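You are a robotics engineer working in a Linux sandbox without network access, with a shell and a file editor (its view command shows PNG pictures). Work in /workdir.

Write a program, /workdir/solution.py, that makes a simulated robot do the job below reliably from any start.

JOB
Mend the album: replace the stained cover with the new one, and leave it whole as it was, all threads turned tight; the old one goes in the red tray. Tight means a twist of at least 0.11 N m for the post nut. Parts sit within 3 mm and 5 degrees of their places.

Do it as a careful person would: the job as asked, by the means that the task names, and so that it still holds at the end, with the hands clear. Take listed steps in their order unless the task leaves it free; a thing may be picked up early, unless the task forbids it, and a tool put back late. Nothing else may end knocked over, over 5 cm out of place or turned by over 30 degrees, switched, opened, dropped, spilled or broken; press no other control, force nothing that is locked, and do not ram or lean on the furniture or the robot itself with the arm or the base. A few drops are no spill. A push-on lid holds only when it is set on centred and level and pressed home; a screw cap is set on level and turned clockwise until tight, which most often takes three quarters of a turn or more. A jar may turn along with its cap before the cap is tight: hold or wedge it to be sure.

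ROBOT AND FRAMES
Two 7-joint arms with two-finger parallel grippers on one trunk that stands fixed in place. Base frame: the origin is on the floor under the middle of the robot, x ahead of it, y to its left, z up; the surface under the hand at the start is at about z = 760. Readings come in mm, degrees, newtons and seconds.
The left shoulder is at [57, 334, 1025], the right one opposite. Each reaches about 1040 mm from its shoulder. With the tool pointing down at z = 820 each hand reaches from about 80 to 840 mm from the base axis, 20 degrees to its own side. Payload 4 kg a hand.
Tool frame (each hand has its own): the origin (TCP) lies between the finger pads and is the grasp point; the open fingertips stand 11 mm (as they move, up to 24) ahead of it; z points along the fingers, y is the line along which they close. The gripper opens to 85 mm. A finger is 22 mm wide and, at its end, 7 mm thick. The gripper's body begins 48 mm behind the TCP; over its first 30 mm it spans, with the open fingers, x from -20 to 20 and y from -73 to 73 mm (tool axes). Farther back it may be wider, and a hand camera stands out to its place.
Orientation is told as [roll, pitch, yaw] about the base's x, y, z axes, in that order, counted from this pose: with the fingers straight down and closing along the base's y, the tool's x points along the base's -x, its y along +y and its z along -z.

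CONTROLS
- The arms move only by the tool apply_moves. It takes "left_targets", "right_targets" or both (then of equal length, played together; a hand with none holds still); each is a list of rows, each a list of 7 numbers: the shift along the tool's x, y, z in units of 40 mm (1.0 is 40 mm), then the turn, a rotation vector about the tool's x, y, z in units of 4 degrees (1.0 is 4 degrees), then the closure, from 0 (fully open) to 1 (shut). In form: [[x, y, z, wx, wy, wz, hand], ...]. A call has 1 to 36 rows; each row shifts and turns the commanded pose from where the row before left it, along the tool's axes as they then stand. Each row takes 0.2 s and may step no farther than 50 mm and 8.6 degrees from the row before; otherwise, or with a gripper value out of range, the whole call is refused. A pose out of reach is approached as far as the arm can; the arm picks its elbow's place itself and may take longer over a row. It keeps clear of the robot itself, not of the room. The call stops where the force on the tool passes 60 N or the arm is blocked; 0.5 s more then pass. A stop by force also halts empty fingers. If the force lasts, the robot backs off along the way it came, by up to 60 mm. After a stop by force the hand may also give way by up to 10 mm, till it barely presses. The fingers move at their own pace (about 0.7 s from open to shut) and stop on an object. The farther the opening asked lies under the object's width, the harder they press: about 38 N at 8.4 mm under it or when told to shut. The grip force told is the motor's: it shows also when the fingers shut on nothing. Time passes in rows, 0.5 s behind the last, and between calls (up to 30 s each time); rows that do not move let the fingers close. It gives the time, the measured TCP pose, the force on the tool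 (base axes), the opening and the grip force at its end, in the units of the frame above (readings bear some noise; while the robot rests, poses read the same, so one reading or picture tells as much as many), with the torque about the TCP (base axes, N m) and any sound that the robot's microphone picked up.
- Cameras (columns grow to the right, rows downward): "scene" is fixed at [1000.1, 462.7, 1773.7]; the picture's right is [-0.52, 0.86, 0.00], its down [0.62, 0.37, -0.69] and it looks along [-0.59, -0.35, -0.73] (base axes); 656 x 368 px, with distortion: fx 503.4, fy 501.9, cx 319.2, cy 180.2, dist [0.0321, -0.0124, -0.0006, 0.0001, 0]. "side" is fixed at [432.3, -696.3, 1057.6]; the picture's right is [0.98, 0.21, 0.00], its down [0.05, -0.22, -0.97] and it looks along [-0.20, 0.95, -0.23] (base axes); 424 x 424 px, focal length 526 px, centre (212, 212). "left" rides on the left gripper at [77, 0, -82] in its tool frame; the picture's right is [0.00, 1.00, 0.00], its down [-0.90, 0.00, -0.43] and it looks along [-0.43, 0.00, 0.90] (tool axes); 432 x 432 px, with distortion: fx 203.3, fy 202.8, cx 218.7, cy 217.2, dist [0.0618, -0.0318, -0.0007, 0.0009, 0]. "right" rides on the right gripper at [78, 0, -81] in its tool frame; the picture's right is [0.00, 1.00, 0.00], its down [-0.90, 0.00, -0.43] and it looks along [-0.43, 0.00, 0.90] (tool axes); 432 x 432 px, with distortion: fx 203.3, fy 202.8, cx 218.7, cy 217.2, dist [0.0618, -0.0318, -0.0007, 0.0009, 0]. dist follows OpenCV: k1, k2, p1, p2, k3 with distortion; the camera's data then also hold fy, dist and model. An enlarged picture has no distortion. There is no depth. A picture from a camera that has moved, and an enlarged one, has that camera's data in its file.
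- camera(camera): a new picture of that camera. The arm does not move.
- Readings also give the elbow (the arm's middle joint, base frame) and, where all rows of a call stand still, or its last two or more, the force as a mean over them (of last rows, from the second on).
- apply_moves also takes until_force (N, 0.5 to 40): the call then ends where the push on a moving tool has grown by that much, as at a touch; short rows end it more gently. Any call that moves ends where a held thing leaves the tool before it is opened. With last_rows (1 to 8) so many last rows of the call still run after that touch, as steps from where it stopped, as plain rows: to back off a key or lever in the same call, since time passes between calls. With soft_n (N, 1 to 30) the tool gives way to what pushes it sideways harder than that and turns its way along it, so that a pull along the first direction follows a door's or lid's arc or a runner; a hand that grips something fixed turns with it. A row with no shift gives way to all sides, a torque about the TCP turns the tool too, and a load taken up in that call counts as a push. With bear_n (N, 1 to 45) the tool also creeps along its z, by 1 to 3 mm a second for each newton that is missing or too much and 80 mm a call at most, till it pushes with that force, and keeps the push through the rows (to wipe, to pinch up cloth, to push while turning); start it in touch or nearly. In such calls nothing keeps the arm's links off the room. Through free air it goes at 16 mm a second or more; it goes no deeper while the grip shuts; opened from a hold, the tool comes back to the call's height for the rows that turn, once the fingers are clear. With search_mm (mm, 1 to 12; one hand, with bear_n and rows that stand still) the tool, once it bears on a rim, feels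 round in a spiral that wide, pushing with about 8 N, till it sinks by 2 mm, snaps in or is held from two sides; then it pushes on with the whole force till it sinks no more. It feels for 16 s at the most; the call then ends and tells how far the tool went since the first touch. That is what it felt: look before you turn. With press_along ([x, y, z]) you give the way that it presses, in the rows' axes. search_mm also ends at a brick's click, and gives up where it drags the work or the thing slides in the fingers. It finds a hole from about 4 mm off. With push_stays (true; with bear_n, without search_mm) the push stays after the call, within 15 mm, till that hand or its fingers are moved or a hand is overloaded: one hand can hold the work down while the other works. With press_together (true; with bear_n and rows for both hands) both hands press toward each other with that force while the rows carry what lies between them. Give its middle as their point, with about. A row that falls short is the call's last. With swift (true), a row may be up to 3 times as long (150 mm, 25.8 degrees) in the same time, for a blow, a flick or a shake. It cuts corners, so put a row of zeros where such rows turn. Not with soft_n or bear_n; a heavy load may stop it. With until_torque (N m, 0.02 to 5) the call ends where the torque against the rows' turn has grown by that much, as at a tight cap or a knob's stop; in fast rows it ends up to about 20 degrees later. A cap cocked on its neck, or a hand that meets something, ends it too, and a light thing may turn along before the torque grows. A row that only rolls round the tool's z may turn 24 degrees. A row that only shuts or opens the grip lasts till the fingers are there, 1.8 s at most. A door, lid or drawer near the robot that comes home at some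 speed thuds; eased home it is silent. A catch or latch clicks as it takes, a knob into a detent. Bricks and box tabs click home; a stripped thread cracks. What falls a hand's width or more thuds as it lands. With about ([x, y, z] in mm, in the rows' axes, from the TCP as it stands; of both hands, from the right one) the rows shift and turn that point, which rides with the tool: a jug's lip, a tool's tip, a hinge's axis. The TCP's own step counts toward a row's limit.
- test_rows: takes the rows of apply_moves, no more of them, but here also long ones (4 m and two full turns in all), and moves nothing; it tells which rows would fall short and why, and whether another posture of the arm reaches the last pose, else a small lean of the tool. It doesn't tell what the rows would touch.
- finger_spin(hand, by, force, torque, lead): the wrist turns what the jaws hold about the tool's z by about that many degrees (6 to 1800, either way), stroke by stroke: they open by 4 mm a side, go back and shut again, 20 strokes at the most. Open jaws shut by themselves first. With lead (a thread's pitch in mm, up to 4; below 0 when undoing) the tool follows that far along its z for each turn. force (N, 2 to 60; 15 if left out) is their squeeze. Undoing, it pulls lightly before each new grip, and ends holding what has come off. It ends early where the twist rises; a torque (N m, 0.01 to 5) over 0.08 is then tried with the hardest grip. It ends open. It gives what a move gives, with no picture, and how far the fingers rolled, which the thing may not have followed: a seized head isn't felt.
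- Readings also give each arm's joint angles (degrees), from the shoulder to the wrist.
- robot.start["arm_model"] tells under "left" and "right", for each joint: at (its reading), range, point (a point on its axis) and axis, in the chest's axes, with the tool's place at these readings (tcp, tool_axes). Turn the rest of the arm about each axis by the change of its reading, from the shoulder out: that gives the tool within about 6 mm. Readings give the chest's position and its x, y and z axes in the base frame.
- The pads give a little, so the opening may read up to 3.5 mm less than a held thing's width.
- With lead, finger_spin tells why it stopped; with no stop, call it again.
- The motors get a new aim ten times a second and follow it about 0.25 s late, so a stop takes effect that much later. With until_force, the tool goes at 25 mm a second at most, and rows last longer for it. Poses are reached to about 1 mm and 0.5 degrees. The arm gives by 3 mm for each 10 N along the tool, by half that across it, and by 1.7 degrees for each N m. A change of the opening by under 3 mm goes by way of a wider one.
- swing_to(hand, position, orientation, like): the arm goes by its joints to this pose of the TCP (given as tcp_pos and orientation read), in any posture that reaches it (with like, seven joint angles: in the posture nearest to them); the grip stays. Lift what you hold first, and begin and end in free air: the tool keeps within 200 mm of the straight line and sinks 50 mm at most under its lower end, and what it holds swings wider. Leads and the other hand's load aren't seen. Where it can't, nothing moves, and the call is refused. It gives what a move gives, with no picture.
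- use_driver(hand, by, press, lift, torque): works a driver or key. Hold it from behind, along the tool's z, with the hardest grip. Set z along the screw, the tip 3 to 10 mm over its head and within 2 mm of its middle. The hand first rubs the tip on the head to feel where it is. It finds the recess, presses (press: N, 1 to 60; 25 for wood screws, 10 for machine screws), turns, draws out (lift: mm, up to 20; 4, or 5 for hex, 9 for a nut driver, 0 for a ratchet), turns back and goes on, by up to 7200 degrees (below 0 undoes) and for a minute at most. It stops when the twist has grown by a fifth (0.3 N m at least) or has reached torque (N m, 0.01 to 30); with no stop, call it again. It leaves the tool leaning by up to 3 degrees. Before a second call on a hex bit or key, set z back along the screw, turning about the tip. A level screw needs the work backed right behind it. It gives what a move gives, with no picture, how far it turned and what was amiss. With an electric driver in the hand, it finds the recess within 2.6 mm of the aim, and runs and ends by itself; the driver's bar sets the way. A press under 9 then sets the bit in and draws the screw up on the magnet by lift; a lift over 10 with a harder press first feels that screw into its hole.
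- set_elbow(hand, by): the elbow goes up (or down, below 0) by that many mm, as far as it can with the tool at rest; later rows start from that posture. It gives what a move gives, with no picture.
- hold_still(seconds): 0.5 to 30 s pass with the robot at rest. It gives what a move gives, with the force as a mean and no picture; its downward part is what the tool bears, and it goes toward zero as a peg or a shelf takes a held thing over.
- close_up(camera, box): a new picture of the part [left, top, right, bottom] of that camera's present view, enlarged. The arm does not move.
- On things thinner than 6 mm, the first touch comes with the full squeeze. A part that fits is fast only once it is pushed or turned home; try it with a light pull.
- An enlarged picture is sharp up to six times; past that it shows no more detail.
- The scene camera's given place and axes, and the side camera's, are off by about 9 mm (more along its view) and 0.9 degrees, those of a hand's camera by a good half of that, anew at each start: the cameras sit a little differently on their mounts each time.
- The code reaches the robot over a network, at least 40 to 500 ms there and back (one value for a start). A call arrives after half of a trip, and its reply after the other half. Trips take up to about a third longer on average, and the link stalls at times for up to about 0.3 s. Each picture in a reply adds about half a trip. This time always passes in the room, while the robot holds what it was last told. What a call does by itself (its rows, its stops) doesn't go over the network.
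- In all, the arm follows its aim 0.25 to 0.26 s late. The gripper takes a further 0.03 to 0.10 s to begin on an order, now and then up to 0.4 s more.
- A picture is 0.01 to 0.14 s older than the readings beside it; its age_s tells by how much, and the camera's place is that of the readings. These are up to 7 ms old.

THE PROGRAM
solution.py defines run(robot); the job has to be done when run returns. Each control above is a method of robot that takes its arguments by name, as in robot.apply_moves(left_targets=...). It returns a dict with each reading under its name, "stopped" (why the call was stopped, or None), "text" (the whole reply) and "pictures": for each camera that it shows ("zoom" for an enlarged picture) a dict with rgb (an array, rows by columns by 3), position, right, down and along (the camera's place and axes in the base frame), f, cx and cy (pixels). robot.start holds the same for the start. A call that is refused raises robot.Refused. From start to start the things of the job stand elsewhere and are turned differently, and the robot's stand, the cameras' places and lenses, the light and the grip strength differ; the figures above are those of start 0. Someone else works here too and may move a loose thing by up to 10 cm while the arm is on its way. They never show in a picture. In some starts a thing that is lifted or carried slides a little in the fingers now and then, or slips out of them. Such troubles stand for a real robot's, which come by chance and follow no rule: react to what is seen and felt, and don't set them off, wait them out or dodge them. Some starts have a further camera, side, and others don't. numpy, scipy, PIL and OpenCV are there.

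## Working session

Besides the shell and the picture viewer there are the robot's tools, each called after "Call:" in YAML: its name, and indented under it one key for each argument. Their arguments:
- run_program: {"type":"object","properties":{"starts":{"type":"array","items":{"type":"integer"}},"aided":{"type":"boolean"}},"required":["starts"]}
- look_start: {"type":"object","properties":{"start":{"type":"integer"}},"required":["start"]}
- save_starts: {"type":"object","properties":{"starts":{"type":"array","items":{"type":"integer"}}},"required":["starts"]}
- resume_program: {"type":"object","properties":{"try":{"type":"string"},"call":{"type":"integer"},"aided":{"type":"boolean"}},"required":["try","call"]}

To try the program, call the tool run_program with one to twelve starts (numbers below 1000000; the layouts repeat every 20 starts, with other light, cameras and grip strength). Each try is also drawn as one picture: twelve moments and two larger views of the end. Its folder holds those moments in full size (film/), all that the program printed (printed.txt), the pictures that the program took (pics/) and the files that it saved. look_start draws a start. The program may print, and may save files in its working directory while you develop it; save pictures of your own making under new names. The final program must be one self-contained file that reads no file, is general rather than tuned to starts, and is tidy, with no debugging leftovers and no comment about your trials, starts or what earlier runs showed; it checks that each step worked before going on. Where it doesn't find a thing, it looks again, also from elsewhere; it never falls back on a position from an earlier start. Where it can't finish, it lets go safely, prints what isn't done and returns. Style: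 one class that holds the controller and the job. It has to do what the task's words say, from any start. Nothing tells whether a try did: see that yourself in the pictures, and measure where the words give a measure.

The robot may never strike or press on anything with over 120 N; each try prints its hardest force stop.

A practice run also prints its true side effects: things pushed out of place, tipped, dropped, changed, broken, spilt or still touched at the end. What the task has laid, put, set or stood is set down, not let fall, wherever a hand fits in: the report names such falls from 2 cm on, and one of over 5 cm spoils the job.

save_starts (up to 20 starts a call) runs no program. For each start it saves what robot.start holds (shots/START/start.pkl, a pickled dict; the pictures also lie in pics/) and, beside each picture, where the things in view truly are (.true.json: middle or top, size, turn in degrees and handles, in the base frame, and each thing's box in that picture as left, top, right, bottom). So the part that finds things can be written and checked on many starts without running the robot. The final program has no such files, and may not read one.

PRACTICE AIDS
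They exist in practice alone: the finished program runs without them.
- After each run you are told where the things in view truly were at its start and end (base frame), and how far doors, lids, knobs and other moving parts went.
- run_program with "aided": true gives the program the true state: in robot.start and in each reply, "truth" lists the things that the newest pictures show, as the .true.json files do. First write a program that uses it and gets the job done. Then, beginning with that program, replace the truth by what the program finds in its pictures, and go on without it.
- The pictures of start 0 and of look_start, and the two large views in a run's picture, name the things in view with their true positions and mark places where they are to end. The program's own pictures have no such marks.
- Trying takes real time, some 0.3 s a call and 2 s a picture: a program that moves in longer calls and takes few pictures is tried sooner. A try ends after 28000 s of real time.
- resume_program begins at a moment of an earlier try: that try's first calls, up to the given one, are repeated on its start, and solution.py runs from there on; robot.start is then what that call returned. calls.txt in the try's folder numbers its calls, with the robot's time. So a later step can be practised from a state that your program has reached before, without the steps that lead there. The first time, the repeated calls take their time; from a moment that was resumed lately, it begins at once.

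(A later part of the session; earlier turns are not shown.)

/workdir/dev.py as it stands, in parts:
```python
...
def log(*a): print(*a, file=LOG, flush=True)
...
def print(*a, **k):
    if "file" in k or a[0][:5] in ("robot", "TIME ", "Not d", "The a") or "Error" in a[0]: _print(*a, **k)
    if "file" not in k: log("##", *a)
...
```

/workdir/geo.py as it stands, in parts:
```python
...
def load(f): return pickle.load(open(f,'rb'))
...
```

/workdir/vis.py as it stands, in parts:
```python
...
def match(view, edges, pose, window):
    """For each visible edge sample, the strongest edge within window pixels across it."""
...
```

```bash
cd /workdir; for s in 108 109 110 111 112 113 114 115 116 117 118 119; do echo "== $s"; grep -n '##' runs/022_start$s/log.txt | cut -c1-130; done
```

```text
== 108
112:## Trouble: INJECTED drop of the strip at [416. 100. 843.].
130:## Trouble: INJECTED drop of the strip at [415.  99. 842.].
342:## The album is mended.
344:## robot time 1299.4 real 2702 views 118 calls 426
== 109
123:## The tray is not where it was; looking for it.
141:## Trouble: INJECTED drop of the new cover at [491. 202. 846.].
155:## Trouble: the new cover slipped out of the fingers.
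312:## The album is mended.
314:## robot time 1154.6 real 2364 views 113 calls 379
== 110
139:## Trouble: the new cover slipped out of the fingers.
173:## Trouble: INJECTED drop of the strip at [378. 213. 830.].
322:## The album is mended.
324:## robot time 1059.6 real 2256 views 112 calls 386
== 111
117:## Trouble: INJECTED drop of the strip at [500.  61. 844.].
142:## The tray is not where it was; looking for it.
167:## The tray is not where it was; looking for it.
176:## Trouble: the tray is nowhere to be seen.
190:## While setting down: the hand does not reach its place.
299:## Trouble: the stained cover is nowhere to be seen.
302:## Not done: discard the stained cover; put on the new cover; put on the strip; screw on the near nut; screw on the far nut; c
304:## robot time 1060.0 real 2308 views 127 calls 290
== 112
108:## Trouble: INJECTED drop of the strip at [496. 181. 841.].
175:## Trouble: the strip slipped out of the fingers.
188:## Trouble: INJECTED drop of the strip at [ 504. -108.  825.].
202:## Trouble: the strip slipped out of the fingers.
215:## Trouble: the fingers have not caught the strip.
250:## Trouble: the near nut slipped out of the fingers.
266:## The near nut has toppled; turning it over.
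282:## The near nut has toppled; turning it over.
373:## TIME LIMIT
374:## robot time 1504.8 real 2753 views 143 calls 465
== 113
122:## Trouble: INJECTED drop of the stained cover at [527. 108. 846.].
152:## Trouble: INJECTED drop of the new cover at [509. 320. 847.].
206:## Trouble: the near nut slipped out of the fingers.
222:## The near nut has toppled; turning it over.
238:## The near nut has toppled; turning it over.
355:## The album is mended.
357:## robot time 1412.7 real 2638 views 138 calls 455
== 114
157:## Trouble: INJECTED drop of the strip at [585.  97. 842.].
170:## Trouble: INJECTED drop of the strip at [606. 115. 843.].
307:## The album is mended.
309:## robot time 1069.9 real 2237 views 109 calls 401
== 115
159:## Trouble: INJECTED drop of the strip at [441.  73. 842.].
172:## Trouble: INJECTED drop of the strip at [502. 132. 816.].
308:## The album is mended.
310:## robot time 1012.2 real 2193 views 109 calls 356
== 116
123:## The tray is not where it was; looking for it.
125:## Trouble: INJECTED drop of the stained cover at [ 510. -160.  909.].
173:## The near nut is not where it was; looking for it.
287:## The album is mended.
289:## robot time 1109.6 real 2242 views 111 calls 388
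== 117
110:## Trouble: INJECTED drop of the strip at [426.  12. 844.].
319:## The near nut is not where it was; looking for it.
324:## Trouble: the near nut is not on the album.
330:## The album is mended.
332:## robot time 1249.6 real 2577 views 125 calls 436
== 118
112:## Trouble: INJECTED drop of the strip at [398.   4. 842.].
160:## Trouble: INJECTED drop of the new cover at [400.   6. 847.].
258:## The far nut is not where it was; looking for it.
319:## The album is mended.
321:## robot time 1254.6 real 2475 views 121 calls 375
== 119
108:## Trouble: INJECTED drop of the strip at [480.  89. 843.].
245:## Trouble: the far nut is no longer under the hand.
313:## The album is mended.
315:## robot time 1051.9 real 2187 views 117 calls 361
```

```bash
cd /workdir && ./lg 022_start111 135 200; grep right runs/022_start111/log.txt | cut -c1-200
```

```text
 set_down [] t=533.6
 settle 1.5 n=1 [-0.88, 0.01, -0.64, 0.2, -0.2, 0.0]
 play t=541.1 18 {uforce: 2.5} [587.7 152.9 785.3 -0.1 0.1 15. ] F[-0.5, -0.1, 0.5] T0.01 op 18.0 
 fit v[54] strip q=1.00 [586.8 152.5 760.4 -0.1 0.1 15.2] err [-0.1 -0.5 0.4] yaw 0.2
discard [stained cover] t=545.9
 play t=549.0 16 {} [591.3 64.3 874.2 -0.6 -0.1 11.3] F[-0.6, 0.1, 0.4] T0.0 op 25.8 REACH
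 fit v[55] tray q=0.00 [493.1 -171.7 760.1 0.4] err [16.1 -1.7 0.1] yaw 0.4
## The tray is not where it was; looking for it.
 examine [tray] t=549.0
 play t=552.1 13 {} [590.4 63.7 874.6 -0.6 -0.1 11.3] F[0.0, 0.5, 0.3] T-0.02 op 83.3 REACH
 play t=553.5 10 {} [589.9 64.9 874.8 -0.3 -0.1 11.3] F[-0.1, -0.8, 0.4] T-0.03 op 83.3 REACH
 play t=554.8 13 {} [591. 65.9 875.3 -0.2 -0.1 11.8] F[-0.2, 0.8, 1.2] T0.02 op 83.3 REACH
 play t=556.1 13 {} [591.7 66.4 875. -0.2 -0.1 12.3] F[-0.1, -0.4, 0.2] T0.01 op 83.3 REACH
 examine -> False
 examine [tray] t=560.9
 play t=563.8 14 {} [451.5 50. 1078.2 0.1] F[0.0, 0.4, -1.0] T0.01 op 83.3 REACH
 play t=565.1 11 {} [453.5 48.7 1075.8 0.1] F[-0.4, -0.5, -0.6] T0.02 op 83.3 REACH
 play t=566.5 14 {} [454. 47.1 1075.6 -0.3 -0.2 1.3] F[0.3, 0.4, -1.1] T0.02 op 83.3 REACH
 play t=568.0 14 {} [453.8 47.6 1075.2 -0.3 -0.1 1.8] F[0.5, 0.2, -0.6] T0.03 op 83.3 REACH
 fit v[61, 62, 63, 64] tray q=0.82 [469.4 -168.9 760.1 0.4] err [-7.6 1.1 0.1] yaw 0.4
 examine -> True
 play t=573.8 11 {} [467.3 46.2 1047.5 -0.3 -0.1 3.3] F[0.4, 0.5, 0.1] T-0.02 op 83.3 REACH
 fit v[65] stained cover q=0.94 [498.4 61.8 781.6 13. ] err [0. 0.9 0.1] yaw -0.0
 pick [stained cover] t=573.8
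 best_grasp [stained cover] t=573.8
 clearance 4.0 [498.4 61.8 810.6 13. ]
 play t=581.0 8 {uforce: 4} [500. 61.7 827.9 0. 0.1 13.3] F[-0.5, -0.4, -0.3] T-0.02 op 32.1 
 fit v[66] stained cover q=0.88 [498.9 60.7 782.1 12.9] err [0.5 -0.2 0.6] yaw -0.1
 settle 0.8 n=1 [-0.41, 0.44, -0.09, 0.0, -0.1, 0.14]
 play t=585.2 6 {uforce: 2.5} [498.9 60.6 810.6 0. 0.1 12.8] F[-0.3, -0.9, -1.1] T-0.01 op 32.1 
 play t=590.0 13 {} [497.8 38.2 853.5 0. -0.1 11.9] F[0.7, -0.1, -2.1] T0.01 op 24.9 REACH
 fit v[67] tray q=0.00 [469.4 -168.7 760.1 -0. ] err [-7.6 1.3 0.1] yaw -0.0
## The tray is not where it was; looking for it.
 examine [tray] t=590.0
 play t=591.5 12 {} [497.3 37.4 854.1 0. -0.2 12. ] F[0.1, 0.3, -0.6] T0.0 op 24.9 REACH
 play t=592.9 9 {} [498.9 37.2 854.1 -0.5 0.2 12. ] F[-0.1, 0.7, -1.3] T-0.01 op 24.9 REACH
 play t=594.2 13 {} [499. 37.4 854.6 -0.4 -0.1 12.9] F[-0.4, 0.5, -0.2] T0.0 op 24.9 REACH
 play t=595.6 13 {} [500.8 38.3 854. -0.4 -0. 12.9] F[0.2, 0.1, -0.1] T0.02 op 24.9 REACH
 examine -> False
 play t=606.7 16 {} [421.4 40.9 1080.7 -0.1 0.2 0. ] F[-0.1, -0.9, -1.7] T-0.01 op 24.9 REACH
 play t=616.5 12 {} [353.9 29.5 1081.3 0.2 0.3 -0.1] F[-0.4, -1.0, -0.7] T0.0 op 24.9 REACH
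## Trouble: the tray is nowhere to be seen.
let_go [] t=616.5
 set_down [] t=616.5
 play t=618.6 14 {} [357. 26. 1076.6 -0.5 -0. 0.4] F[-0.3, 1.0, -0.9] T-0.02 op 24.9 REACH
 play t=619.5 13 {} [359. 24.9 1075.5 -0.4 -0. 0.4] F[-0.4, 0.5, -0.5] T0.0 op 24.9 REACH
 play t=620.4 12 {} [361. 23.9 1073.9 -0.9 -0.3 0.4] F[0.3, -0.3, -0.3] T-0.01 op 24.9 REACH
 play t=621.2 12 {} [362.9 22.8 1071.6 -1.2 -0.5 0.4] F[0.1, 0.3, -0.3] T-0.01 op 24.9 REACH
 play t=622.1 12 {} [363.8 22. 1070. -1.3 -0.5 0.4] F[-1.1, 0.9, -0.5] T-0.02 op 24.9 REACH
 play t=623.0 12 {} [366.2 21.1 1067.4 -1.7 -0.7 0.9] F[0.0, -0.8, -0.5] T0.03 op 24.9 REACH
 play t=624.0 12 {} [368.2 19.5 1065.7 -1.7 -0.7 0.9] F[-0.1, -0.6, -0.2] T-0.03 op 24.9 REACH
 play t=624.9 12 {} [370.6 17. 1062.7 -2.2 -0.9 0.9] F[-0.6, -0.6, -1.4] T0.01 op 24.9 REACH
 play t=625.8 12 {} [372.7 16. 1060.4 -2.6 -1.1 1.4] F[0.3, -0.5, -0.3] T0.04 op 24.9 REACH
 play t=626.7 12 {} [375.3 14.3 1058.8 -2.6 -1.1 1.4] F[-0.2, 0.0, -0.4] T-0.03 op 24.9 REACH
 play t=627.6 12 {} [376. 13.8 1057.2 -2.6 -1.1 1.4] F[-0.3, 0.2, -0.7] T0.0 op 24.9 REACH
## While setting down: the hand does not reach its place.
 play t=634.5 75 {uforce: 2.5} [378. 13.4 958.1 -3.1 -1.3 1.7] F[-0.2, -0.6, -0.8] T-0.01 op 24.9 
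discard [stained cover] t=638.3
 play t=639.2 12 {} [378.1 13.5 958. -3.1 -1.3 1.7] F[-0.1, 0.0, 0.0] T0.05 op 33.0 REACH
 fit v[77] tray q=0.95 [471.8 -170.2 760.1 0.3] err [-5.2 -0.2 0.1] yaw 0.3
 examine [stained cover] t=639.2
 play t=642.2 7 {} [378.1 13.5 958. -3.1 -1.3 1.7] F[-0.3, -0.3, 0.6] T0.03 op 83.3 REACH
 play t=643.4 6 {} [378.1 13.5 958. -3.1 -1.3 1.7] F[0.4, 0.9, 0.7] T-0.01 op 83.3 REACH
 play t=644.7 14 {} [378.1 13.5 958. -3.1 -1.3 1.7] F[-0.3, 0.2, 1.0] T-0.02 op 83.3 REACH
 play t=645.9 14 {} [378.4 14.8 957.8 -3. -1.3 1.7] F[1.0, -0.2, -0.2] T0.0 op 83.3 REACH
 fit v[78, 79, 80, 81] stained cover q=0.00 [379.9 14.8 768.3 -0.4 -13.2 -0.6] err [0.1 -0.1 -1. ] yaw 0.4 tilt 13 lean 13
table 760.1 mount [-1.5 -4.1  1.2  0.7 -0.2  0.1] right [34.2, 46.1, 119.1, 97.4, -40.8, 105.0, -8.1] [321.3, -168.4, 1316.1]
```

```bash
cd /workdir && ./lg 022_start116 115 145; ./lg 022_start116 170 178;  echo; ./lg 022_start109 118 130; echo; ./lg 022_start117 300 330; echo; ./lg 022_start118 254 264; echo; ./lg 022_start119 238 252
```

```text
 pick [stained cover] t=512.7
 best_grasp [stained cover] t=512.7
 clearance 4.0 [534.3 57.3 810.2 7.6]
 play t=519.0 8 {uforce: 4} [531.7 57.3 827.8 0.3 -0.1 7.5] F[0.0, -0.3, 0.2] T-0.01 op 31.9 
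 fit v[50] stained cover q=0.89 [534.1 57.2 782. 7.5] err [0.8 -0.5 0.5] yaw -0.5
 settle 0.8 n=4 [-0.97, -0.03, 0.46, 0.0, 0.0, 0.04]
 play t=527.1 6 {uforce: 2.5} [534.2 58.1 810.5 7.5] F[-0.2, 0.6, 0.2] T-0.01 op 31.9 
 fit v[51] tray q=0.00 [476.7 -221.7 759.7 -0. ] err [-0.3 -1.7 -0.3] yaw -0.0
## The tray is not where it was; looking for it.
 examine [tray] t=533.5
## Trouble: INJECTED drop of the stained cover at [510. -160. 909.].
let_go [] t=539.2
discard [stained cover] t=541.6
 fit v[53] tray q=0.83 [476.6 -221.4 759.7 -0.1] err [-0.4 -1.4 -0.3] yaw -0.1
 examine [stained cover] t=543.6
 fit v[54, 55, 56, 57] stained cover q=0.96 [489.3 -181.4 763.7 0. ] err [0.4 0.6 0.2] yaw 0.0
 examine -> True
put_on [new cover] t=557.3
 fit v[58] new cover q=0.95 [488.8 222.9 771.5 -6.7] err [-0.2 0.2 -0. ] yaw 0.3
 pick [new cover] t=579.7
 best_grasp [new cover] t=579.7
 clearance 4.0 [488.8 222.9 800. -6.7]
 play t=586.4 10 {uforce: 4} [491. 222.2 819. -6.6] F[0.0, -0.1, -0.6] T0.01 op 32.5 
 fit v[59] new cover q=0.93 [489.1 222.9 771.7 -6.8] err [0. 0.2 0.2] yaw 0.2
 settle 0.8 n=4 [0.21, -0.23, -0.58, 0.0, -0.0, -0.16]
 play t=594.3 6 {uforce: 2.5} [488.3 222.9 799.7 -6.6] F[0.1, -0.8, -0.1] T0.03 op 32.5 
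 fit v[60] album q=0.90 [533.9 58.2 759.7 7.6] err [0.6 0.5 -0.3] yaw -0.4
 fit v[61] posts q=0.85 [533.8 58.3 759.7 7.6] 
 lower_on_posts [] t=601.3
 fit v[62] new cover q=0.75 [534.2 60.8 819.9 -0. 0.4 7.7] err [-0.1 0.2 -0.6] yaw -0.3
 settle 0.3 n=5 [-0.1, 0.47, -0.16, -0.2, 0.07, 0.01]
screw_on [near nut] t=663.3
 fit v[72] new cover q=0.85 [533.4 57.6 781.6 7.7] err [0.1 0. 0.1] yaw -0.3
 fit v[73] near nut q=0.25 [611.1 115. 759.7 90.1] err [-24.9 -78. 0.2] yaw 129.1
## The near nut is not where it was; looking for it.
 examine [near nut] t=669.4
 fit v[78, 79, 80, 81] near nut q=0.95 [636.9 193.1 760. 0. ] err [0.9 0.1 0.5] yaw 39.0
 examine -> True
 pick [near nut] t=696.4
 best_grasp [near nut] t=696.4

 play t=517.4 8 {uforce: 4} [509.5 -1.8 828.6 0.2 -0. -17.6] F[-1.4, 0.5, -0.8] T0.02 op 33.0 
 fit v[50] stained cover q=0.91 [509.9 -2.3 781.9 -17.6] err [-0.1 -0.2 0.4] yaw -0.6
 settle 0.8 n=2 [-0.09, 0.44, 0.56, -0.2, 0.0, 0.0]
 play t=523.2 6 {uforce: 2.5} [510.9 -2.4 810.3 0.2 -0. -17.6] F[0.4, 0.2, -0.6] T0.04 op 33.0 
 fit v[51] tray q=0.00 [476.3 -222.1 759.8 -0. ] err [-0.7 -2.1 -0.2] yaw -0.0
## The tray is not where it was; looking for it.
 examine [tray] t=529.5
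 fit v[52, 53, 54, 55] tray q=0.98 [475.1 -222. 759.8 -0. ] err [-1.9 -2. -0.2] yaw -0.0
 examine -> True
 fit v[56] stained cover q=0.81 [519.1 -168.7 879.2 -0.2 -1. 90.2] err [1.1 -0.7 -0.1] yaw 0.2
 set_down [] t=541.5
 settle 1.5 n=1 [0.72, -0.36, -0.71, 0.04, 0.07, -0.22]
 play t=554.4 17 {uforce: 2.5} [477. -186.4 792.8 0.2 0.2 0.1] F[-0.1, 0.2, 1.4] T0.05 op 25.0 

 play t=1110.4 36 {bear_n: 9, utorque: 0.22} [473.7 17.7 824.5 0.3 -0.1 241.9] F[-0.6, -0.5, -0.3] T0.03 op 21.3 asked; the commanded pose is now the 
 play t=1111.5 2 {bear_n: 9} [474. 17.3 824. 0.4 -0.3 238.1] F[-3.1, 1.8, 11.6] T0.18 op 21.3 
 play t=1112.6 2 {bear_n: 9} [474.1 17. 823.4 0.4 -0.4 234.2] F[-1.0, 1.8, 7.7] T0.15 op 21.8 
 fit v[104] near nut q=0.97 [473.7 17.8 799. -92. ] err [-0.3 0.8 0.5] yaw 116.0
 settle 0.6 n=1 [0.34, 0.11, -0.2, 0.3, 0.2, -0.3]
 play t=1120.0 36 {bear_n: 9, utorque: 0.22} [473.4 18.3 824.1 -0. -0.2 235.1] F[-1.2, 0.6, 1.1] T-0.04 op 21.1 asked; the commanded pose is now the m
 play t=1121.1 2 {bear_n: 9} [474. 17.1 823.7 0.3 -0.3 231.4] F[-1.4, 1.7, 9.7] T0.18 op 21.1 
 play t=1122.3 2 {bear_n: 9} [474. 17. 823. 0.2 -0.2 227.1] F[-2.7, 1.1, 8.5] T0.15 op 21.7 
 fit v[105] near nut q=0.96 [475.4 18. 799. -92. ] err [-0.6 1. 0.5] yaw 123.0
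 settle 0.6 n=3 [0.23, 0.33, 0.1, 0.1, -0.2, 0.1]
 play t=1132.9 36 {bear_n: 9, utorque: 0.22} [477. 17.6 822.9 0.1 -0.1 222.8] F[-0.2, 0.1, 0.4] T0.02 op 21.2 asked; the commanded pose is now the mea
 play t=1134.0 2 {bear_n: 9} [477.9 17.7 822.8 0.2 -0.1 219.5] F[0.8, 0.1, 9.5] T0.23 op 21.2 
 play t=1135.1 2 {bear_n: 9} [478. 17.5 822.8 0.2 -0.2 215.6] F[-0.4, 0.5, 9.5] T0.24 op 21.2 
discard [stained cover] t=1138.0
 fit v[106] tray q=0.67 [425.7 -221.8 760. 0.1] err [-1.3 -1.8 0. ] yaw 0.1
 fit v[107] stained cover q=0.94 [426. -187.1 763.4 0.1 -0. 0.3] err [-0.7 -0.1 -0.2] yaw 0.3
check_album [album] t=1149.4
 fit v[108] new cover q=0.65 [445.1 18.3 781.1 1.4] err [10.2 0.3 -0.4] yaw 0.4
 fit v[109] near nut q=0.48 [405.3 12.9 799. -121.4] err [13.3 -4.1 0.5] yaw 113.6
## The near nut is not where it was; looking for it.
 examine [near nut] t=1156.5
 fit v[114, 115, 116, 117] near nut q=0.23 [437.7 116.4 759.8 0. ] err [-38.3 98.4 -38.7] yaw -129.0
 fit v[118, 119, 120, 121] near nut q=0.91 [392.4 17.2 799.1 -0. ] err [0.4 0.2 0.6] yaw -125.0
 examine -> True
## Trouble: the near nut is not on the album.
let_go [] t=1227.8
check_album [album] t=1236.5
 fit v[122] new cover q=0.74 [434.1 18.2 781.6 1.4] err [-0.9 0.2 0.1] yaw 0.4
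 fit v[123] near nut q=0.86 [392.1 17. 799.1 -0. ] err [0.1 -0. 0.6] yaw -125.0
 fit v[124] near nut q=0.93 [476. 18.5 799. -110.2] err [0. 0.5 0.5] yaw 120.8
## The album is mended.

 play t=982.1 2 {bear_n: 9} [368.3 -24.1 826.6 0.1 -0. 98.4] F[-1.2, 0.6, 7.2] T0.21 op 21.0 
screw_on [far nut] t=985.3
 fit v[95] new cover q=0.83 [402.3 0.8 781.5 37. ] err [1.2 -0.5 -0. ] yaw 0.0
 fit v[96] near nut q=0.00 [314.3 48.2 760.4 -0.1 0.2 0.2] err [25.3 -64.8 0.9] yaw 90.2
## The far nut is not where it was; looking for it.
 examine [far nut] t=992.3
 fit v[101, 102, 103, 104] near nut q=0.98 [289.2 112.5 760.2 -0. ] err [0.2 -0.5 0.7] yaw 90.0
 examine -> True
 pick [far nut] t=1025.2
 best_grasp [far nut] t=1025.2
 clearance 4.0 [289.2 112.5 787.9 -0. ]

 fit v[88] new cover q=0.79 [482.7 88.3 781.7 8. ] err [0.7 -0.3 0.2] yaw 0.0
 fit v[89] near nut q=0.99 [616.6 143.6 759.8 0.2 0.1 90. ] err [0.7 -0.4 0.3] yaw 127.0
 pick [far nut] t=799.1
 best_grasp [far nut] t=799.1
 clearance 4.0 [616.7 143.6 787.8 0.2 0.1 90. ]
 play t=807.0 12 {uforce: 4} [617. 144.3 805.6 0.1 0.3 90.1] F[-0.4, 0.2, 0.5] T0.0 op 29.1 
 fit v[90] near nut q=0.34 [618.1 138.9 759.8 0.2 0.1 90. ] err [-18.9 -61.1 0.3] yaw 128.0
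## Trouble: the far nut is no longer under the hand.
let_go [] t=807.0
screw_on [far nut] t=809.5
 fit v[91] new cover q=0.79 [482.8 88.1 781.6 8.1] err [0.8 -0.4 0.1] yaw 0.1
 examine [far nut] t=812.7
 fit v[96, 97, 98, 99] near nut q=0.94 [636.9 200.1 759.8 0. ] err [-0.1 0.1 0.3] yaw 38.0
 examine -> True
 pick [far nut] t=838.6
```

```bash
cd /workdir && for s in 108 109 110 111 112 113 114 115 116 117 118 119; do grep -h ' right ' runs/022_start$s/log.txt | sed 's/.*right//' ; done; grep -c REACH runs/022_start*/log.txt; head -30 runs/022_start111/calls.txt | cut -c1-250
```

```text
 [34.1, 46.2, 119.1, 97.4, -40.9, 105.3, -8.0] [325.3, -169.6, 1313.8]
 [34.4, 46.4, 119.4, 97.5, -40.9, 105.2, -7.9] [323.1, -167.9, 1313.5]
 [34.0, 46.4, 119.3, 97.4, -40.9, 105.4, -7.6] [325.7, -168.4, 1309.7]
 [34.2, 46.1, 119.1, 97.4, -40.8, 105.0, -8.1] [321.3, -168.4, 1316.1]
 [34.2, 46.4, 119.2, 97.3, -40.7, 105.2, -7.7] [324.8, -171.3, 1312.4]
 [34.6, 46.2, 119.3, 97.6, -40.6, 104.7, -8.0] [320.6, -168.0, 1312.9]
 [34.0, 46.5, 119.3, 97.4, -41.0, 105.4, -7.8] [327.7, -170.8, 1311.1]
 [34.1, 46.3, 119.3, 97.4, -40.9, 105.3, -7.7] [323.2, -169.2, 1310.1]
 [34.3, 46.2, 119.2, 97.5, -40.7, 105.0, -7.9] [324.0, -170.7, 1310.6]
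 [34.2, 46.5, 119.4, 97.4, -40.8, 105.3, -7.6] [321.9, -167.4, 1309.1]
 [34.2, 46.6, 119.4, 97.4, -40.8, 105.2, -7.8] [324.5, -166.3, 1311.5]
 [34.6, 46.2, 119.4, 97.6, -40.7, 104.8, -7.9] [321.7, -169.0, 1313.0]
runs/022_start108/log.txt:4
runs/022_start109/log.txt:0
runs/022_start110/log.txt:2
runs/022_start111/log.txt:90
runs/022_start112/log.txt:0
runs/022_start113/log.txt:0
runs/022_start114/log.txt:0
runs/022_start115/log.txt:3
runs/022_start116/log.txt:0
runs/022_start117/log.txt:2
runs/022_start118/log.txt:4
runs/022_start119/log.txt:0
1 4.0 s apply_moves
2 17.7 s swing_to
3 18.6 s apply_moves
4 21.7 s apply_moves
5 21.8 s close_up
6 26.5 s apply_moves
7 27.9 s apply_moves
8 28.1 s close_up
9 30.0 s apply_moves
10 33.9 s apply_moves
11 40.2 s apply_moves
12 41.9 s apply_moves
13 44.0 s apply_moves
14 45.6 s apply_moves
15 49.5 s apply_moves
16 49.7 s close_up
17 51.4 s apply_moves
18 51.6 s close_up
19 55.6 s apply_moves
20 55.7 s close_up
21 57.6 s apply_moves
22 57.8 s close_up
23 63.8 s apply_moves
24 68.7 s apply_moves
25 68.9 s close_up
26 70.8 s apply_moves
27 72.3 s apply_moves
28 72.5 s close_up
29 73.7 s apply_moves
30 73.8 s close_up
```

```bash
cd /workdir && python tl.py 022_start117; ./lg 022_start117 225 300 | grep -v settle
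```

```text
examine(tray)@15 examine@21 take_off(near nut)@24 unscrew@29 set_down@57 take_off(far nut)@61 unscrew@66 set_down@94 take_off(strip)@98 pick@103 [Trouble: INJECTED drop of the strip at [426. 12. 844.].]@110 let_go@111 take_off(strip)@112 examine@116 pick@119 set_down@126 discard(stained cover)@130 pick@133 set_down@142 put_on(new cover)@146 pick@148
   -> v66@163 album by [-7. -4.] 9deg
put_on(strip)@165 pick@167 screw_on(near nut)@184 pick@187 start_nut@194 tighten@213 screw_on(far nut)@246
   -> v90@247 album by [ -2. -11.] -12deg
pick@249 start_nut@256 tighten@275 discard(stained cover)@313
   -> v106@314 album by [-9. 10.] -18deg
check_album(album)@316 [The near nut is not where it was; looking for it.]@319 examine@320 [Trouble: the near nut is not on the album.]@324 let_go@325 check_album(album)@326 [The album is mended.]@330 [robot time 1249.6 real 2577 views 125 calls 436]@332
 play t=827.0 12 {bear_n: 9, utorque: 0.22} [390.3 -6.8 828.5 -0.2 0.3 -19.9] F[-3.2, 2.3, 10.1] T0.02 op 20.8 
 fit v[85] near nut q=0.96 [391. -6.4 801. -92. ] err [-0. 0.6 0.5] yaw 89.0
 play t=845.8 12 {bear_n: 9, utorque: 0.22} [390.3 -6.6 827.5 0. 0.2 -19.7] F[-2.5, 2.0, 7.8] T0.05 op 20.6 
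 fit v[86] near nut q=0.96 [390.9 -6.1 800.2 -92. ] err [-0.1 0.9 -0.3] yaw 17.0
 play t=868.5 36 {bear_n: 9, utorque: 0.22} [390.9 -6.8 826.7 -0.1 0.1 -20.4] F[-3.5, 1.0, 10.1] T0.02 op 20.6 
 fit v[87] near nut q=0.96 [392.1 -6.1 799.4 -92. ] err [0.1 0.9 -0.1] yaw -54.0
 play t=883.1 36 {bear_n: 9, utorque: 0.22} [392.3 -8.3 825.9 -0. 0.1 104.2] F[1.3, -0.4, 1.1] T-0.06 op 21.3 asked; the commanded pose is now the mea
 play t=884.2 2 {bear_n: 9} [392.5 -8.7 825.6 0.1 0.3 100.6] F[-1.5, 1.0, 9.8] T0.18 op 21.3 
 play t=885.3 2 {bear_n: 9} [392.4 -8.6 825.1 0. 0.6 96.5] F[-1.9, -0.3, 7.2] T0.16 op 21.5 
 fit v[88] near nut q=1.00 [392.3 -6.4 799. -92. ] err [0.3 0.6 0.5] yaw 110.0
 play t=898.9 36 {bear_n: 9, utorque: 0.22} [393.4 -6.5 823.3 0.3 -0.4 241.5] F[1.0, 0.5, -0.5] T-0.03 op 21.1 asked; the commanded pose is now the me
 play t=899.9 2 {bear_n: 9} [393.8 -6.9 823. 0.4 -0.6 238.1] F[-2.9, 2.4, 8.4] T0.16 op 21.1 
 fit v[89] near nut q=0.96 [390.3 -6. 799. -92. ] err [0.3 1. 0.5] yaw 116.0
 play t=910.0 36 {bear_n: 9, utorque: 0.22} [389.8 -6.9 822.9 0.1 -0. 234.7] F[-1.0, 1.4, -1.0] T0.03 op 21.3 asked; the commanded pose is now the mea
 play t=911.1 2 {bear_n: 9} [391.1 -8.4 823. 0.3 -0.3 231.2] F[-1.7, 0.2, 9.0] T0.29 op 21.7 
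 play t=912.2 2 {bear_n: 9} [391.3 -9.2 822.8 0.4 -0.3 227.6] F[-1.6, -2.2, 9.8] T0.28 op 21.7 
screw_on [far nut] t=914.9
 fit v[90] new cover q=0.75 [429.8 5.5 781.6 19.5] err [0.2 0. 0.1] yaw 0.5
 fit v[91] near nut q=0.99 [382.5 127.6 760. -0.2 -0.2 0.2] err [-0.5 -0.4 0.5] yaw 90.2
 pick [far nut] t=925.2
 best_grasp [far nut] t=925.2
 clearance 4.0 [382.4 127.7 788. -0.2 -0.2 0.2]
 play t=932.7 13 {uforce: 4} [380.9 126.7 806.7 -0.1 -0.4 0.2] F[-0.2, -0.2, -0.4] T-0.02 op 29.4 
 fit v[92] near nut q=0.97 [382.2 127.9 760. -0.2 -0.2 0.2] err [-0.8 -0.1 0.5] yaw 90.2
 play t=938.0 6 {uforce: 2.5} [383. 130.7 788.3 -0.1 -0.4 0.2] F[0.1, -0.5, 0.5] T-0.02 op 29.4 
 start_nut [far nut] t=941.8
 fit v[93] new cover q=0.69 [430.1 5.3 781.4 19.5] err [0.5 -0.2 -0.1] yaw 0.5
 fit v[94] posts q=0.94 [469.5 19.7 760. -92. ] 
 gauge_nut [far nut] t=953.0
 play t=956.8 4 {uforce: 4} [443.8 8.3 836.3 268.3] F[0.2, 0.3, -1.6] T-0.01 op 20.9 
 play t=958.8 7 {uforce: 2.5} [444.5 8.7 827.3 -0.1 -0. 268.3] F[0.4, 1.0, 0.9] T0.0 op 20.9 
 play t=960.3 4 {bear_n: 3} [444.5 8.7 827.3 -0.1 -0.1 268.3] F[-0.41, 0.19, 2.63] T-0.02 op 20.9 
 in hand [-1. 0. -28.3]
 lower_on_posts [] t=960.3
 fit v[95] near nut q=0.97 [470.2 21.5 815.5 0.1 0.1 -92.1] err [0.2 0.5 0. ] yaw 89.9 tilt 1
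 play t=965.9 5 {uforce: 2.5} [470. 18.3 833.1 -0.1 0.1 267.9] F[2.3, 0.0, 0.4] T0.03 op 20.9 
 play t=967.6 5 {bear_n: 3.5} [470. 18.3 833.1 -0.1 0.1 267.9] F[0.05, -0.24, 3.3] T0.0 op 20.9 
 lower_on_posts -> True
 play t=975.9 36 {bear_n: 7, utorque: 0.2} [470.2 18.6 831.7 0. -0.5 -20.1] F[-1.6, 1.7, 7.7] T0.02 op 20.9 
 is_threaded [] t=975.9
 play t=978.4 9 {} [470. 18.4 833.8 0.2 -0.5 -20.1] F[-0.04, -0.09, -3.4] T-0.01 op 20.9 
 is_threaded -> True
 start_nut -> True
 tighten [far nut] t=985.4
 fit v[96] near nut q=0.96 [470.7 18.7 804.2 -92. ] err [-0.3 0.7 -0.3] yaw 18.0
 play t=997.3 13 {bear_n: 9, utorque: 0.22} [469.9 18.8 830.6 -0.5 -0.1 -20. ] F[-3.0, 0.2, 9.1] T0.01 op 21.0 
 fit v[97] near nut q=0.96 [471.5 18.8 803.4 -92. ] err [0.5 0.8 -0.1] yaw -55.0
 play t=1015.8 12 {bear_n: 9, utorque: 0.22} [470.7 18.3 830. -0.3 0.3 -19.9] F[-3.3, 2.6, 9.2] T0.01 op 20.7 
 fit v[98] near nut q=0.96 [471.3 18.6 802.6 -92. ] err [0.3 0.6 0.1] yaw -127.0
 play t=1033.7 13 {bear_n: 9, utorque: 0.22} [471.5 18.3 829.3 -0.4 0.3 -20.1] F[-4.7, 2.3, 9.0] T0.0 op 20.8 
 fit v[99] near nut q=0.97 [472.4 18.5 801.8 -92. ] err [0.4 0.5 0.3] yaw 162.0
 play t=1051.4 13 {bear_n: 9, utorque: 0.22} [471.4 17.9 828.4 0. 0.1 -19.8] F[-2.2, 1.4, 8.9] T0.02 op 20.5 
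 fit v[100] near nut q=0.97 [472.1 18.8 801. -92. ] err [0.1 0.8 0.5] yaw 89.0
 play t=1068.7 13 {bear_n: 9, utorque: 0.22} [471.8 18. 827.2 -0.1 0.2 -19.9] F[-3.2, 2.0, 8.8] T0.03 op 20.8 
 fit v[101] near nut q=0.97 [472.8 18.2 800.2 -92. ] err [-0.2 0.2 -0.3] yaw 17.0
 play t=1084.8 36 {bear_n: 9, utorque: 0.22} [472.5 17.9 826.6 -0.1 -0. -19.7] F[-2.4, 0.9, 8.9] T0.01 op 20.8 
 fit v[102] near nut q=0.97 [473.1 18.3 799.4 -92. ] err [0.1 0.3 -0.1] yaw -55.0
 play t=1098.5 36 {bear_n: 9, utorque: 0.22} [473. 17.6 826.5 -0.2 0.1 101.5] F[-1.0, 0.7, 0.1] T-0.1 op 21.2 asked; the commanded pose is now the mea
 play t=1099.6 2 {bear_n: 9} [473.5 16.4 826.3 -0.2 0.3 98. ] F[-2.1, 0.8, 8.0] T0.17 op 21.2 
 fit v[103] near nut q=0.98 [473.4 17.7 799. -92. ] err [0.4 0.7 0.5] yaw 112.0
 play t=1110.4 36 {bear_n: 9, utorque: 0.22} [473.7 17.7 824.5 0.3 -0.1 241.9] F[-0.6, -0.5, -0.3] T0.03 op 21.3 asked; the commanded pose is now the 
```

```bash
cd /workdir && cat > tq.py <<'E'
import sys,re,glob
for f in sorted(sum([glob.glob(f'runs/{r}_start*/log.txt') for r in sys.argv[1:]],[])):
    out=[];on=False
    for l in open(f):
        s=re.sub(' +',' ',l.strip()).replace('[ ','[')
        if s.startswith('tighten'): on=True; out.append('\n   ')
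        elif re.match(r'(screw_on|discard|let_go|take_off)',s): on=False
        m=re.match(r"play t=\S+ (\d+) (\{.*\}) \[(.*?)\] F\[(.*?)\] T(\S+) op (\S+) ?(.*)",s)
        if on and m:
            p=[float(x) for x in m[3].split()]; F=float(m[4].split(',')[2])
            if 'torque' in m[2] and m[7]: out.append(f"|stop y{p[5]:.0f} z{p[2]:.1f} o{m[6]}")
            elif 'torque' not in m[2]: out.append(f"(T{m[5]} z{p[2]:.1f} o{m[6]} F{F:.0f})")
    if out: print(f[5:-8],' '.join(out))
E
python tq.py 021 022
```

```text
021_start113 
    |stop y106 z826.5 o20.9 (T0.2 z826.7 o20.9 F10) (T0.26 z826.6 o21.4 F9) 
    |stop y89 z826.6 o20.7 (T0.25 z826.6 o20.7 F11) (T0.26 z826.5 o21.0 F9)
021_start115 
    |stop y89 z825.6 o20.7 (T0.19 z825.3 o21.2 F11) (T0.21 z825.3 o21.2 F8) 
    |stop y101 z826.9 o21.5 (T0.26 z826.7 o21.5 F12) (T0.2 z826.7 o21.5 F8)
021_start116 
    |stop y106 z825.8 o21.5 (T0.19 z825.6 o21.5 F10) (T0.24 z825.6 o21.5 F8) 
    |stop y102 z825.7 o21.0 (T0.23 z825.5 o21.0 F9) (T0.23 z825.5 o21.0 F7)
021_start119 
    |stop y108 z827.3 o20.9 (T0.23 z827.3 o20.9 F9) (T0.24 z827.2 o21.1 F9)
022_start108 
    |stop y104 z826.2 o21.0 (T0.18 z825.7 o21.0 F11) (T0.12 z825.2 o21.6 F7) |stop y247 z824.5 o21.2 (T0.19 z824.0 o21.2 F12) (T0.16 z823.3 o21.7 F7) |stop y245 z824.3 o21.3 (T0.16 z823.9 o21.3 F9) |stop y243 z824.2 o20.8 (T0.21 z823.7 o20.8 F12) (T0.18 z823.1 o21.5 F6) 
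    |stop y100 z826.9 o21.0 (T0.15 z826.3 o21.0 F10) |stop y241 z824.1 o20.7 (T0.19 z823.7 o21.4 F10) (T0.15 z822.8 o21.6 F8) |stop y238 z823.1 o21.0 (T0.34 z823.1 o21.0 F12) (T0.25 z823.1 o21.0 F8)
022_start109 
    |stop y106 z826.2 o21.0 (T0.19 z825.8 o21.0 F11) (T0.21 z825.8 o21.0 F10) 
    |stop y102 z826.3 o21.0 (T0.19 z826.1 o21.0 F9) (T0.24 z825.7 o21.0 F10)
022_start110 
    |stop y104 z826.0 o21.1 (T0.14 z825.5 o21.1 F10) |stop y247 z823.9 o21.4 (T0.15 z823.5 o21.4 F11) |stop y245 z824.0 o21.2 (T0.19 z823.5 o21.2 F10) (T0.24 z823.1 o21.3 F9) 
    |stop y102 z825.7 o21.3 (T0.18 z825.4 o21.3 F9) (T0.12 z824.5 o21.4 F8) |stop y244 z822.9 o21.4 (T0.24 z823.0 o21.4 F11) (T0.27 z822.9 o21.4 F9)
022_start112 
    |stop y89 z825.3 o21.1 (T0.22 z825.1 o21.1 F10) (T0.23 z825.0 o21.1 F10) 
   
022_start113 
    |stop y88 z825.7 o21.1 (T0.22 z825.5 o21.1 F9) (T0.28 z825.4 o21.4 F9) 
    |stop y104 z827.0 o21.0 (T0.26 z826.9 o21.0 F13) (T0.26 z826.7 o21.4 F8)
022_start114 
    |stop y105 z826.4 o21.4 (T0.21 z826.2 o21.4 F10) (T0.22 z826.1 o21.4 F9) 
    |stop y102 z826.1 o21.0 (T0.2 z826.0 o21.0 F11) (T0.28 z825.8 o21.0 F9)
022_start115 
    |stop y91 z826.5 o21.6 (T0.22 z826.4 o21.6 F10) (T0.24 z826.3 o21.6 F7) 
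    |stop y102 z826.5 o20.9 (T0.21 z826.3 o20.9 F10) (T0.23 z826.1 o20.9 F9)
022_start116 
    |stop y114 z826.0 o21.2 (T0.21 z825.9 o21.2 F9) (T0.18 z825.5 o21.2 F8) 
    |stop y102 z826.5 o20.9 (T0.21 z826.3 o20.9 F9) (T0.22 z826.1 o20.9 F8)
022_start117 
    |stop y104 z825.9 o21.3 (T0.18 z825.6 o21.3 F10) (T0.16 z825.1 o21.5 F7) |stop y242 z823.3 o21.1 (T0.16 z823.0 o21.1 F8) |stop y235 z822.9 o21.3 (T0.29 z823.0 o21.7 F9) (T0.28 z822.8 o21.7 F10) 
    |stop y102 z826.5 o21.2 (T0.17 z826.3 o21.2 F8) |stop y242 z824.5 o21.3 (T0.18 z824.0 o21.3 F12) (T0.15 z823.4 o21.8 F8) |stop y235 z824.1 o21.1 (T0.18 z823.7 o21.1 F10) (T0.15 z823.0 o21.7 F8) |stop y223 z822.9 o21.2 (T0.23 z822.8 o21.2 F10) (T0.24 z822.8 o21.2 F10)
022_start118 
    |stop y106 z826.6 o21.0 (T0.26 z826.6 o21.0 F10) (T0.21 z826.6 o21.0 F7) 
    |stop y104 z826.8 o20.8 (T0.25 z826.7 o20.8 F13) (T0.21 z826.8 o20.8 F8)
022_start119 
    |stop y106 z827.9 o20.8 (T0.22 z827.8 o21.1 F11) (T0.28 z827.8 o21.1 F9) 
    |stop y104 z827.2 o21.9 (T0.11 z827.0 o21.9 F11) |stop y262 z826.7 o20.6 (T0.32 z826.6 o21.4 F10) (T0.25 z826.6 o21.4 F7)
```

```bash
cd /workdir && ls shots | tr '\n' ' '; cat > fk.py <<'E'
import pickle,numpy as np,glob
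from scipy.spatial.transform import Rotation as R
from scipy.optimize import least_squares
np.set_printoptions(precision=1,suppress=True,linewidth=200)
S=pickle.load(open('shots/0/start.pkl','rb'))
def fk(side,q):
    m=S['arm_model'][side]; J=m['joints'] if 'joints' in m else m
    T=np.eye(4); pts=[]
    for j,a in zip(J,q):
        ax=np.array(j['axis'],float); p=np.array(j['point'],float)
        pts.append(T[:3,:3]@p+T[:3,3])
        M=np.eye(4); M[:3,:3]=R.from_rotvec(ax/np.linalg.norm(ax)*np.radians(a-j['at'])).as_matrix(); M[:3,3]=p-M[:3,:3]@p
        T=T@M
    c=np.array(S['chest position'])
    return T[:3,:3]@m['tcp']+T[:3,3]+c, T[:3,:3]@np.array(m['tool_axes']).T, np.array(pts)+c
if __name__=='__main__':
    print(S['arm_model']['right'])
    for f in sorted(glob.glob('shots/*/start.pkl'),key=lambda s:int(s.split('/')[1])):
        s=pickle.load(open(f,'rb')); print(f.split('/')[1],s['right_tcp_pos'],s['right_orientation'],s['right_joint angles'],s['right_elbow'])
E
python fk.py
```

```text
0 1 10 11 12 13 14 15 16 17 18 19 2 3 4 5 6 7 8 9 {'at': [16.61, 35.45, -21.76, 66.46, 12.6, 80.27, 143.19], 'range': [[-175.0, 175.0], [-126.0, 126.0], [-175.0, 175.0], [2.0, 145.0], [-175.0, 175.0], [-117.0, 117.0], [-175.0, 175.0]], 'point': [[60.0, -330.0, -128.4], [61.5, -335.2, 0.0], [180.3, -306.4, 171.4], [293.7, -266.4, 344.1], [454.7, -138.2, 310.4], [538.2, -75.5, 292.5], [538.2, -75.3, 125.1]], 'axis': [[0.0, 0.0, 1.0], [-0.2859, 0.9583, 0.0], [-0.5558, -0.1659, -0.8146], [-0.555, 0.8036, 0.2151], [-0.7894, -0.5903, 0.1685], [-0.5988, 0.8009, 0.0], [-0.0004, -0.0003, 1.0]], 'slides': [False, False, False, False, False, False, False], 'tcp': [538.2, -75.3, -17.0], 'tool_axes': [[-1.0, 0.0004, -0.0004], [0.0004, 1.0, 0.0003], [0.0004, 0.0003, -1.0]]}
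0 [538.1, -75.4, 1007.8] [0.0, 0.0, 0.0] [16.6, 35.5, -21.8, 66.5, 12.6, 80.3, 143.2] [294.7, -262.8, 1368.0]
1 [425.1, -175.0, 1063.7] [0.0, 0.0, 0.0] [-11.3, 17.4, -46.1, 88.2, 12.6, 79.8, 144.3] [180.2, -357.6, 1427.3]
2 [374.7, -34.4, 1066.4] [0.0, 0.0, 0.0] [38.6, 17.0, -6.1, 82.5, 1.8, 80.6, 135.2] [160.3, -257.3, 1425.3]
3 [413.2, -201.8, 1091.8] [0.0, 0.0, 0.0] [-30.8, 21.4, -72.2, 87.0, 20.4, 86.3, 138.5] [184.8, -414.3, 1420.6]
4 [376.1, -3.9, 1030.5] [0.1, 0.0, 0.0] [45.9, 20.8, 0.3, 83.5, -0.2, 75.6, 134.4] [167.1, -226.2, 1418.6]
5 [499.0, -215.9, 1057.0] [0.0, -0.1, -0.1] [-17.3, 28.0, -51.9, 78.7, 21.8, 83.6, 146.3] [240.9, -399.1, 1397.8]
6 [453.7, -74.6, 1093.3] [0.0, 0.0, 0.0] [22.3, 22.7, -16.9, 70.3, 6.5, 87.9, 141.8] [212.0, -278.0, 1414.3]
7 [451.0, -89.4, 1053.0] [0.0, 0.0, 0.0] [20.3, 21.9, -16.8, 78.9, 6.3, 80.1, 143.0] [207.6, -279.1, 1418.4]
8 [525.1, -139.0, 1005.3] [0.1, 0.0, 0.0] [-0.5, 33.7, -40.1, 75.7, 21.3, 78.0, 141.0] [291.2, -336.0, 1376.7]
9 [425.6, -173.9, 1109.7] [0.1, -0.1, 0.0] [-12.4, 16.9, -48.8, 80.7, 12.7, 87.9, 144.4] [174.2, -362.8, 1429.7]
10 [518.4, -163.3, 1002.1] [0.1, -0.1, 0.1] [-3.3, 31.4, -38.9, 79.5, 19.7, 75.8, 143.9] [275.6, -349.0, 1387.7]
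11 [520.6, -154.7, 1009.9] [0.2, 0.0, 0.1] [-3.0, 32.3, -40.8, 77.3, 20.8, 77.9, 142.4] [281.3, -351.9, 1383.6]
12 [375.8, -14.4, 1008.9] [0.0, 0.0, 0.0] [42.7, 20.8, -3.1, 87.8, 1.1, 71.4, 134.1] [173.1, -234.9, 1417.8]
13 [447.8, -103.9, 1108.0] [0.0, 0.0, 0.0] [14.7, 20.4, -23.7, 71.8, 8.1, 89.4, 142.8] [199.6, -297.2, 1421.0]
14 [525.9, -136.1, 1004.7] [0.1, 0.0, 0.0] [0.0, 33.9, -39.9, 75.3, 21.4, 78.1, 140.7] [290.2, -337.4, 1377.7]
15 [521.5, -152.1, 1019.2] [0.0, 0.0, 0.0] [-3.0, 32.5, -42.1, 75.6, 21.5, 79.8, 141.7] [281.1, -350.1, 1379.5]
16 [503.1, -204.8, 1027.4] [0.0, 0.0, 0.0] [-15.0, 29.7, -50.2, 81.4, 22.8, 79.3, 144.3] [254.2, -388.3, 1394.4]
17 [406.2, -215.6, 1085.4] [0.0, 0.0, 0.0] [-35.5, 20.2, -74.0, 89.8, 19.5, 84.7, 140.6] [167.3, -418.3, 1420.0]
18 [494.1, -226.7, 1033.3] [0.0, -0.1, -0.1] [-25.1, 33.2, -65.5, 83.3, 30.2, 82.5, 139.4] [259.7, -431.7, 1375.2]
19 [450.1, -94.7, 1099.9] [0.0, 0.0, 0.0] [15.7, 21.5, -23.9, 71.8, 8.5, 88.4, 141.7] [207.2, -295.4, 1416.6]
```

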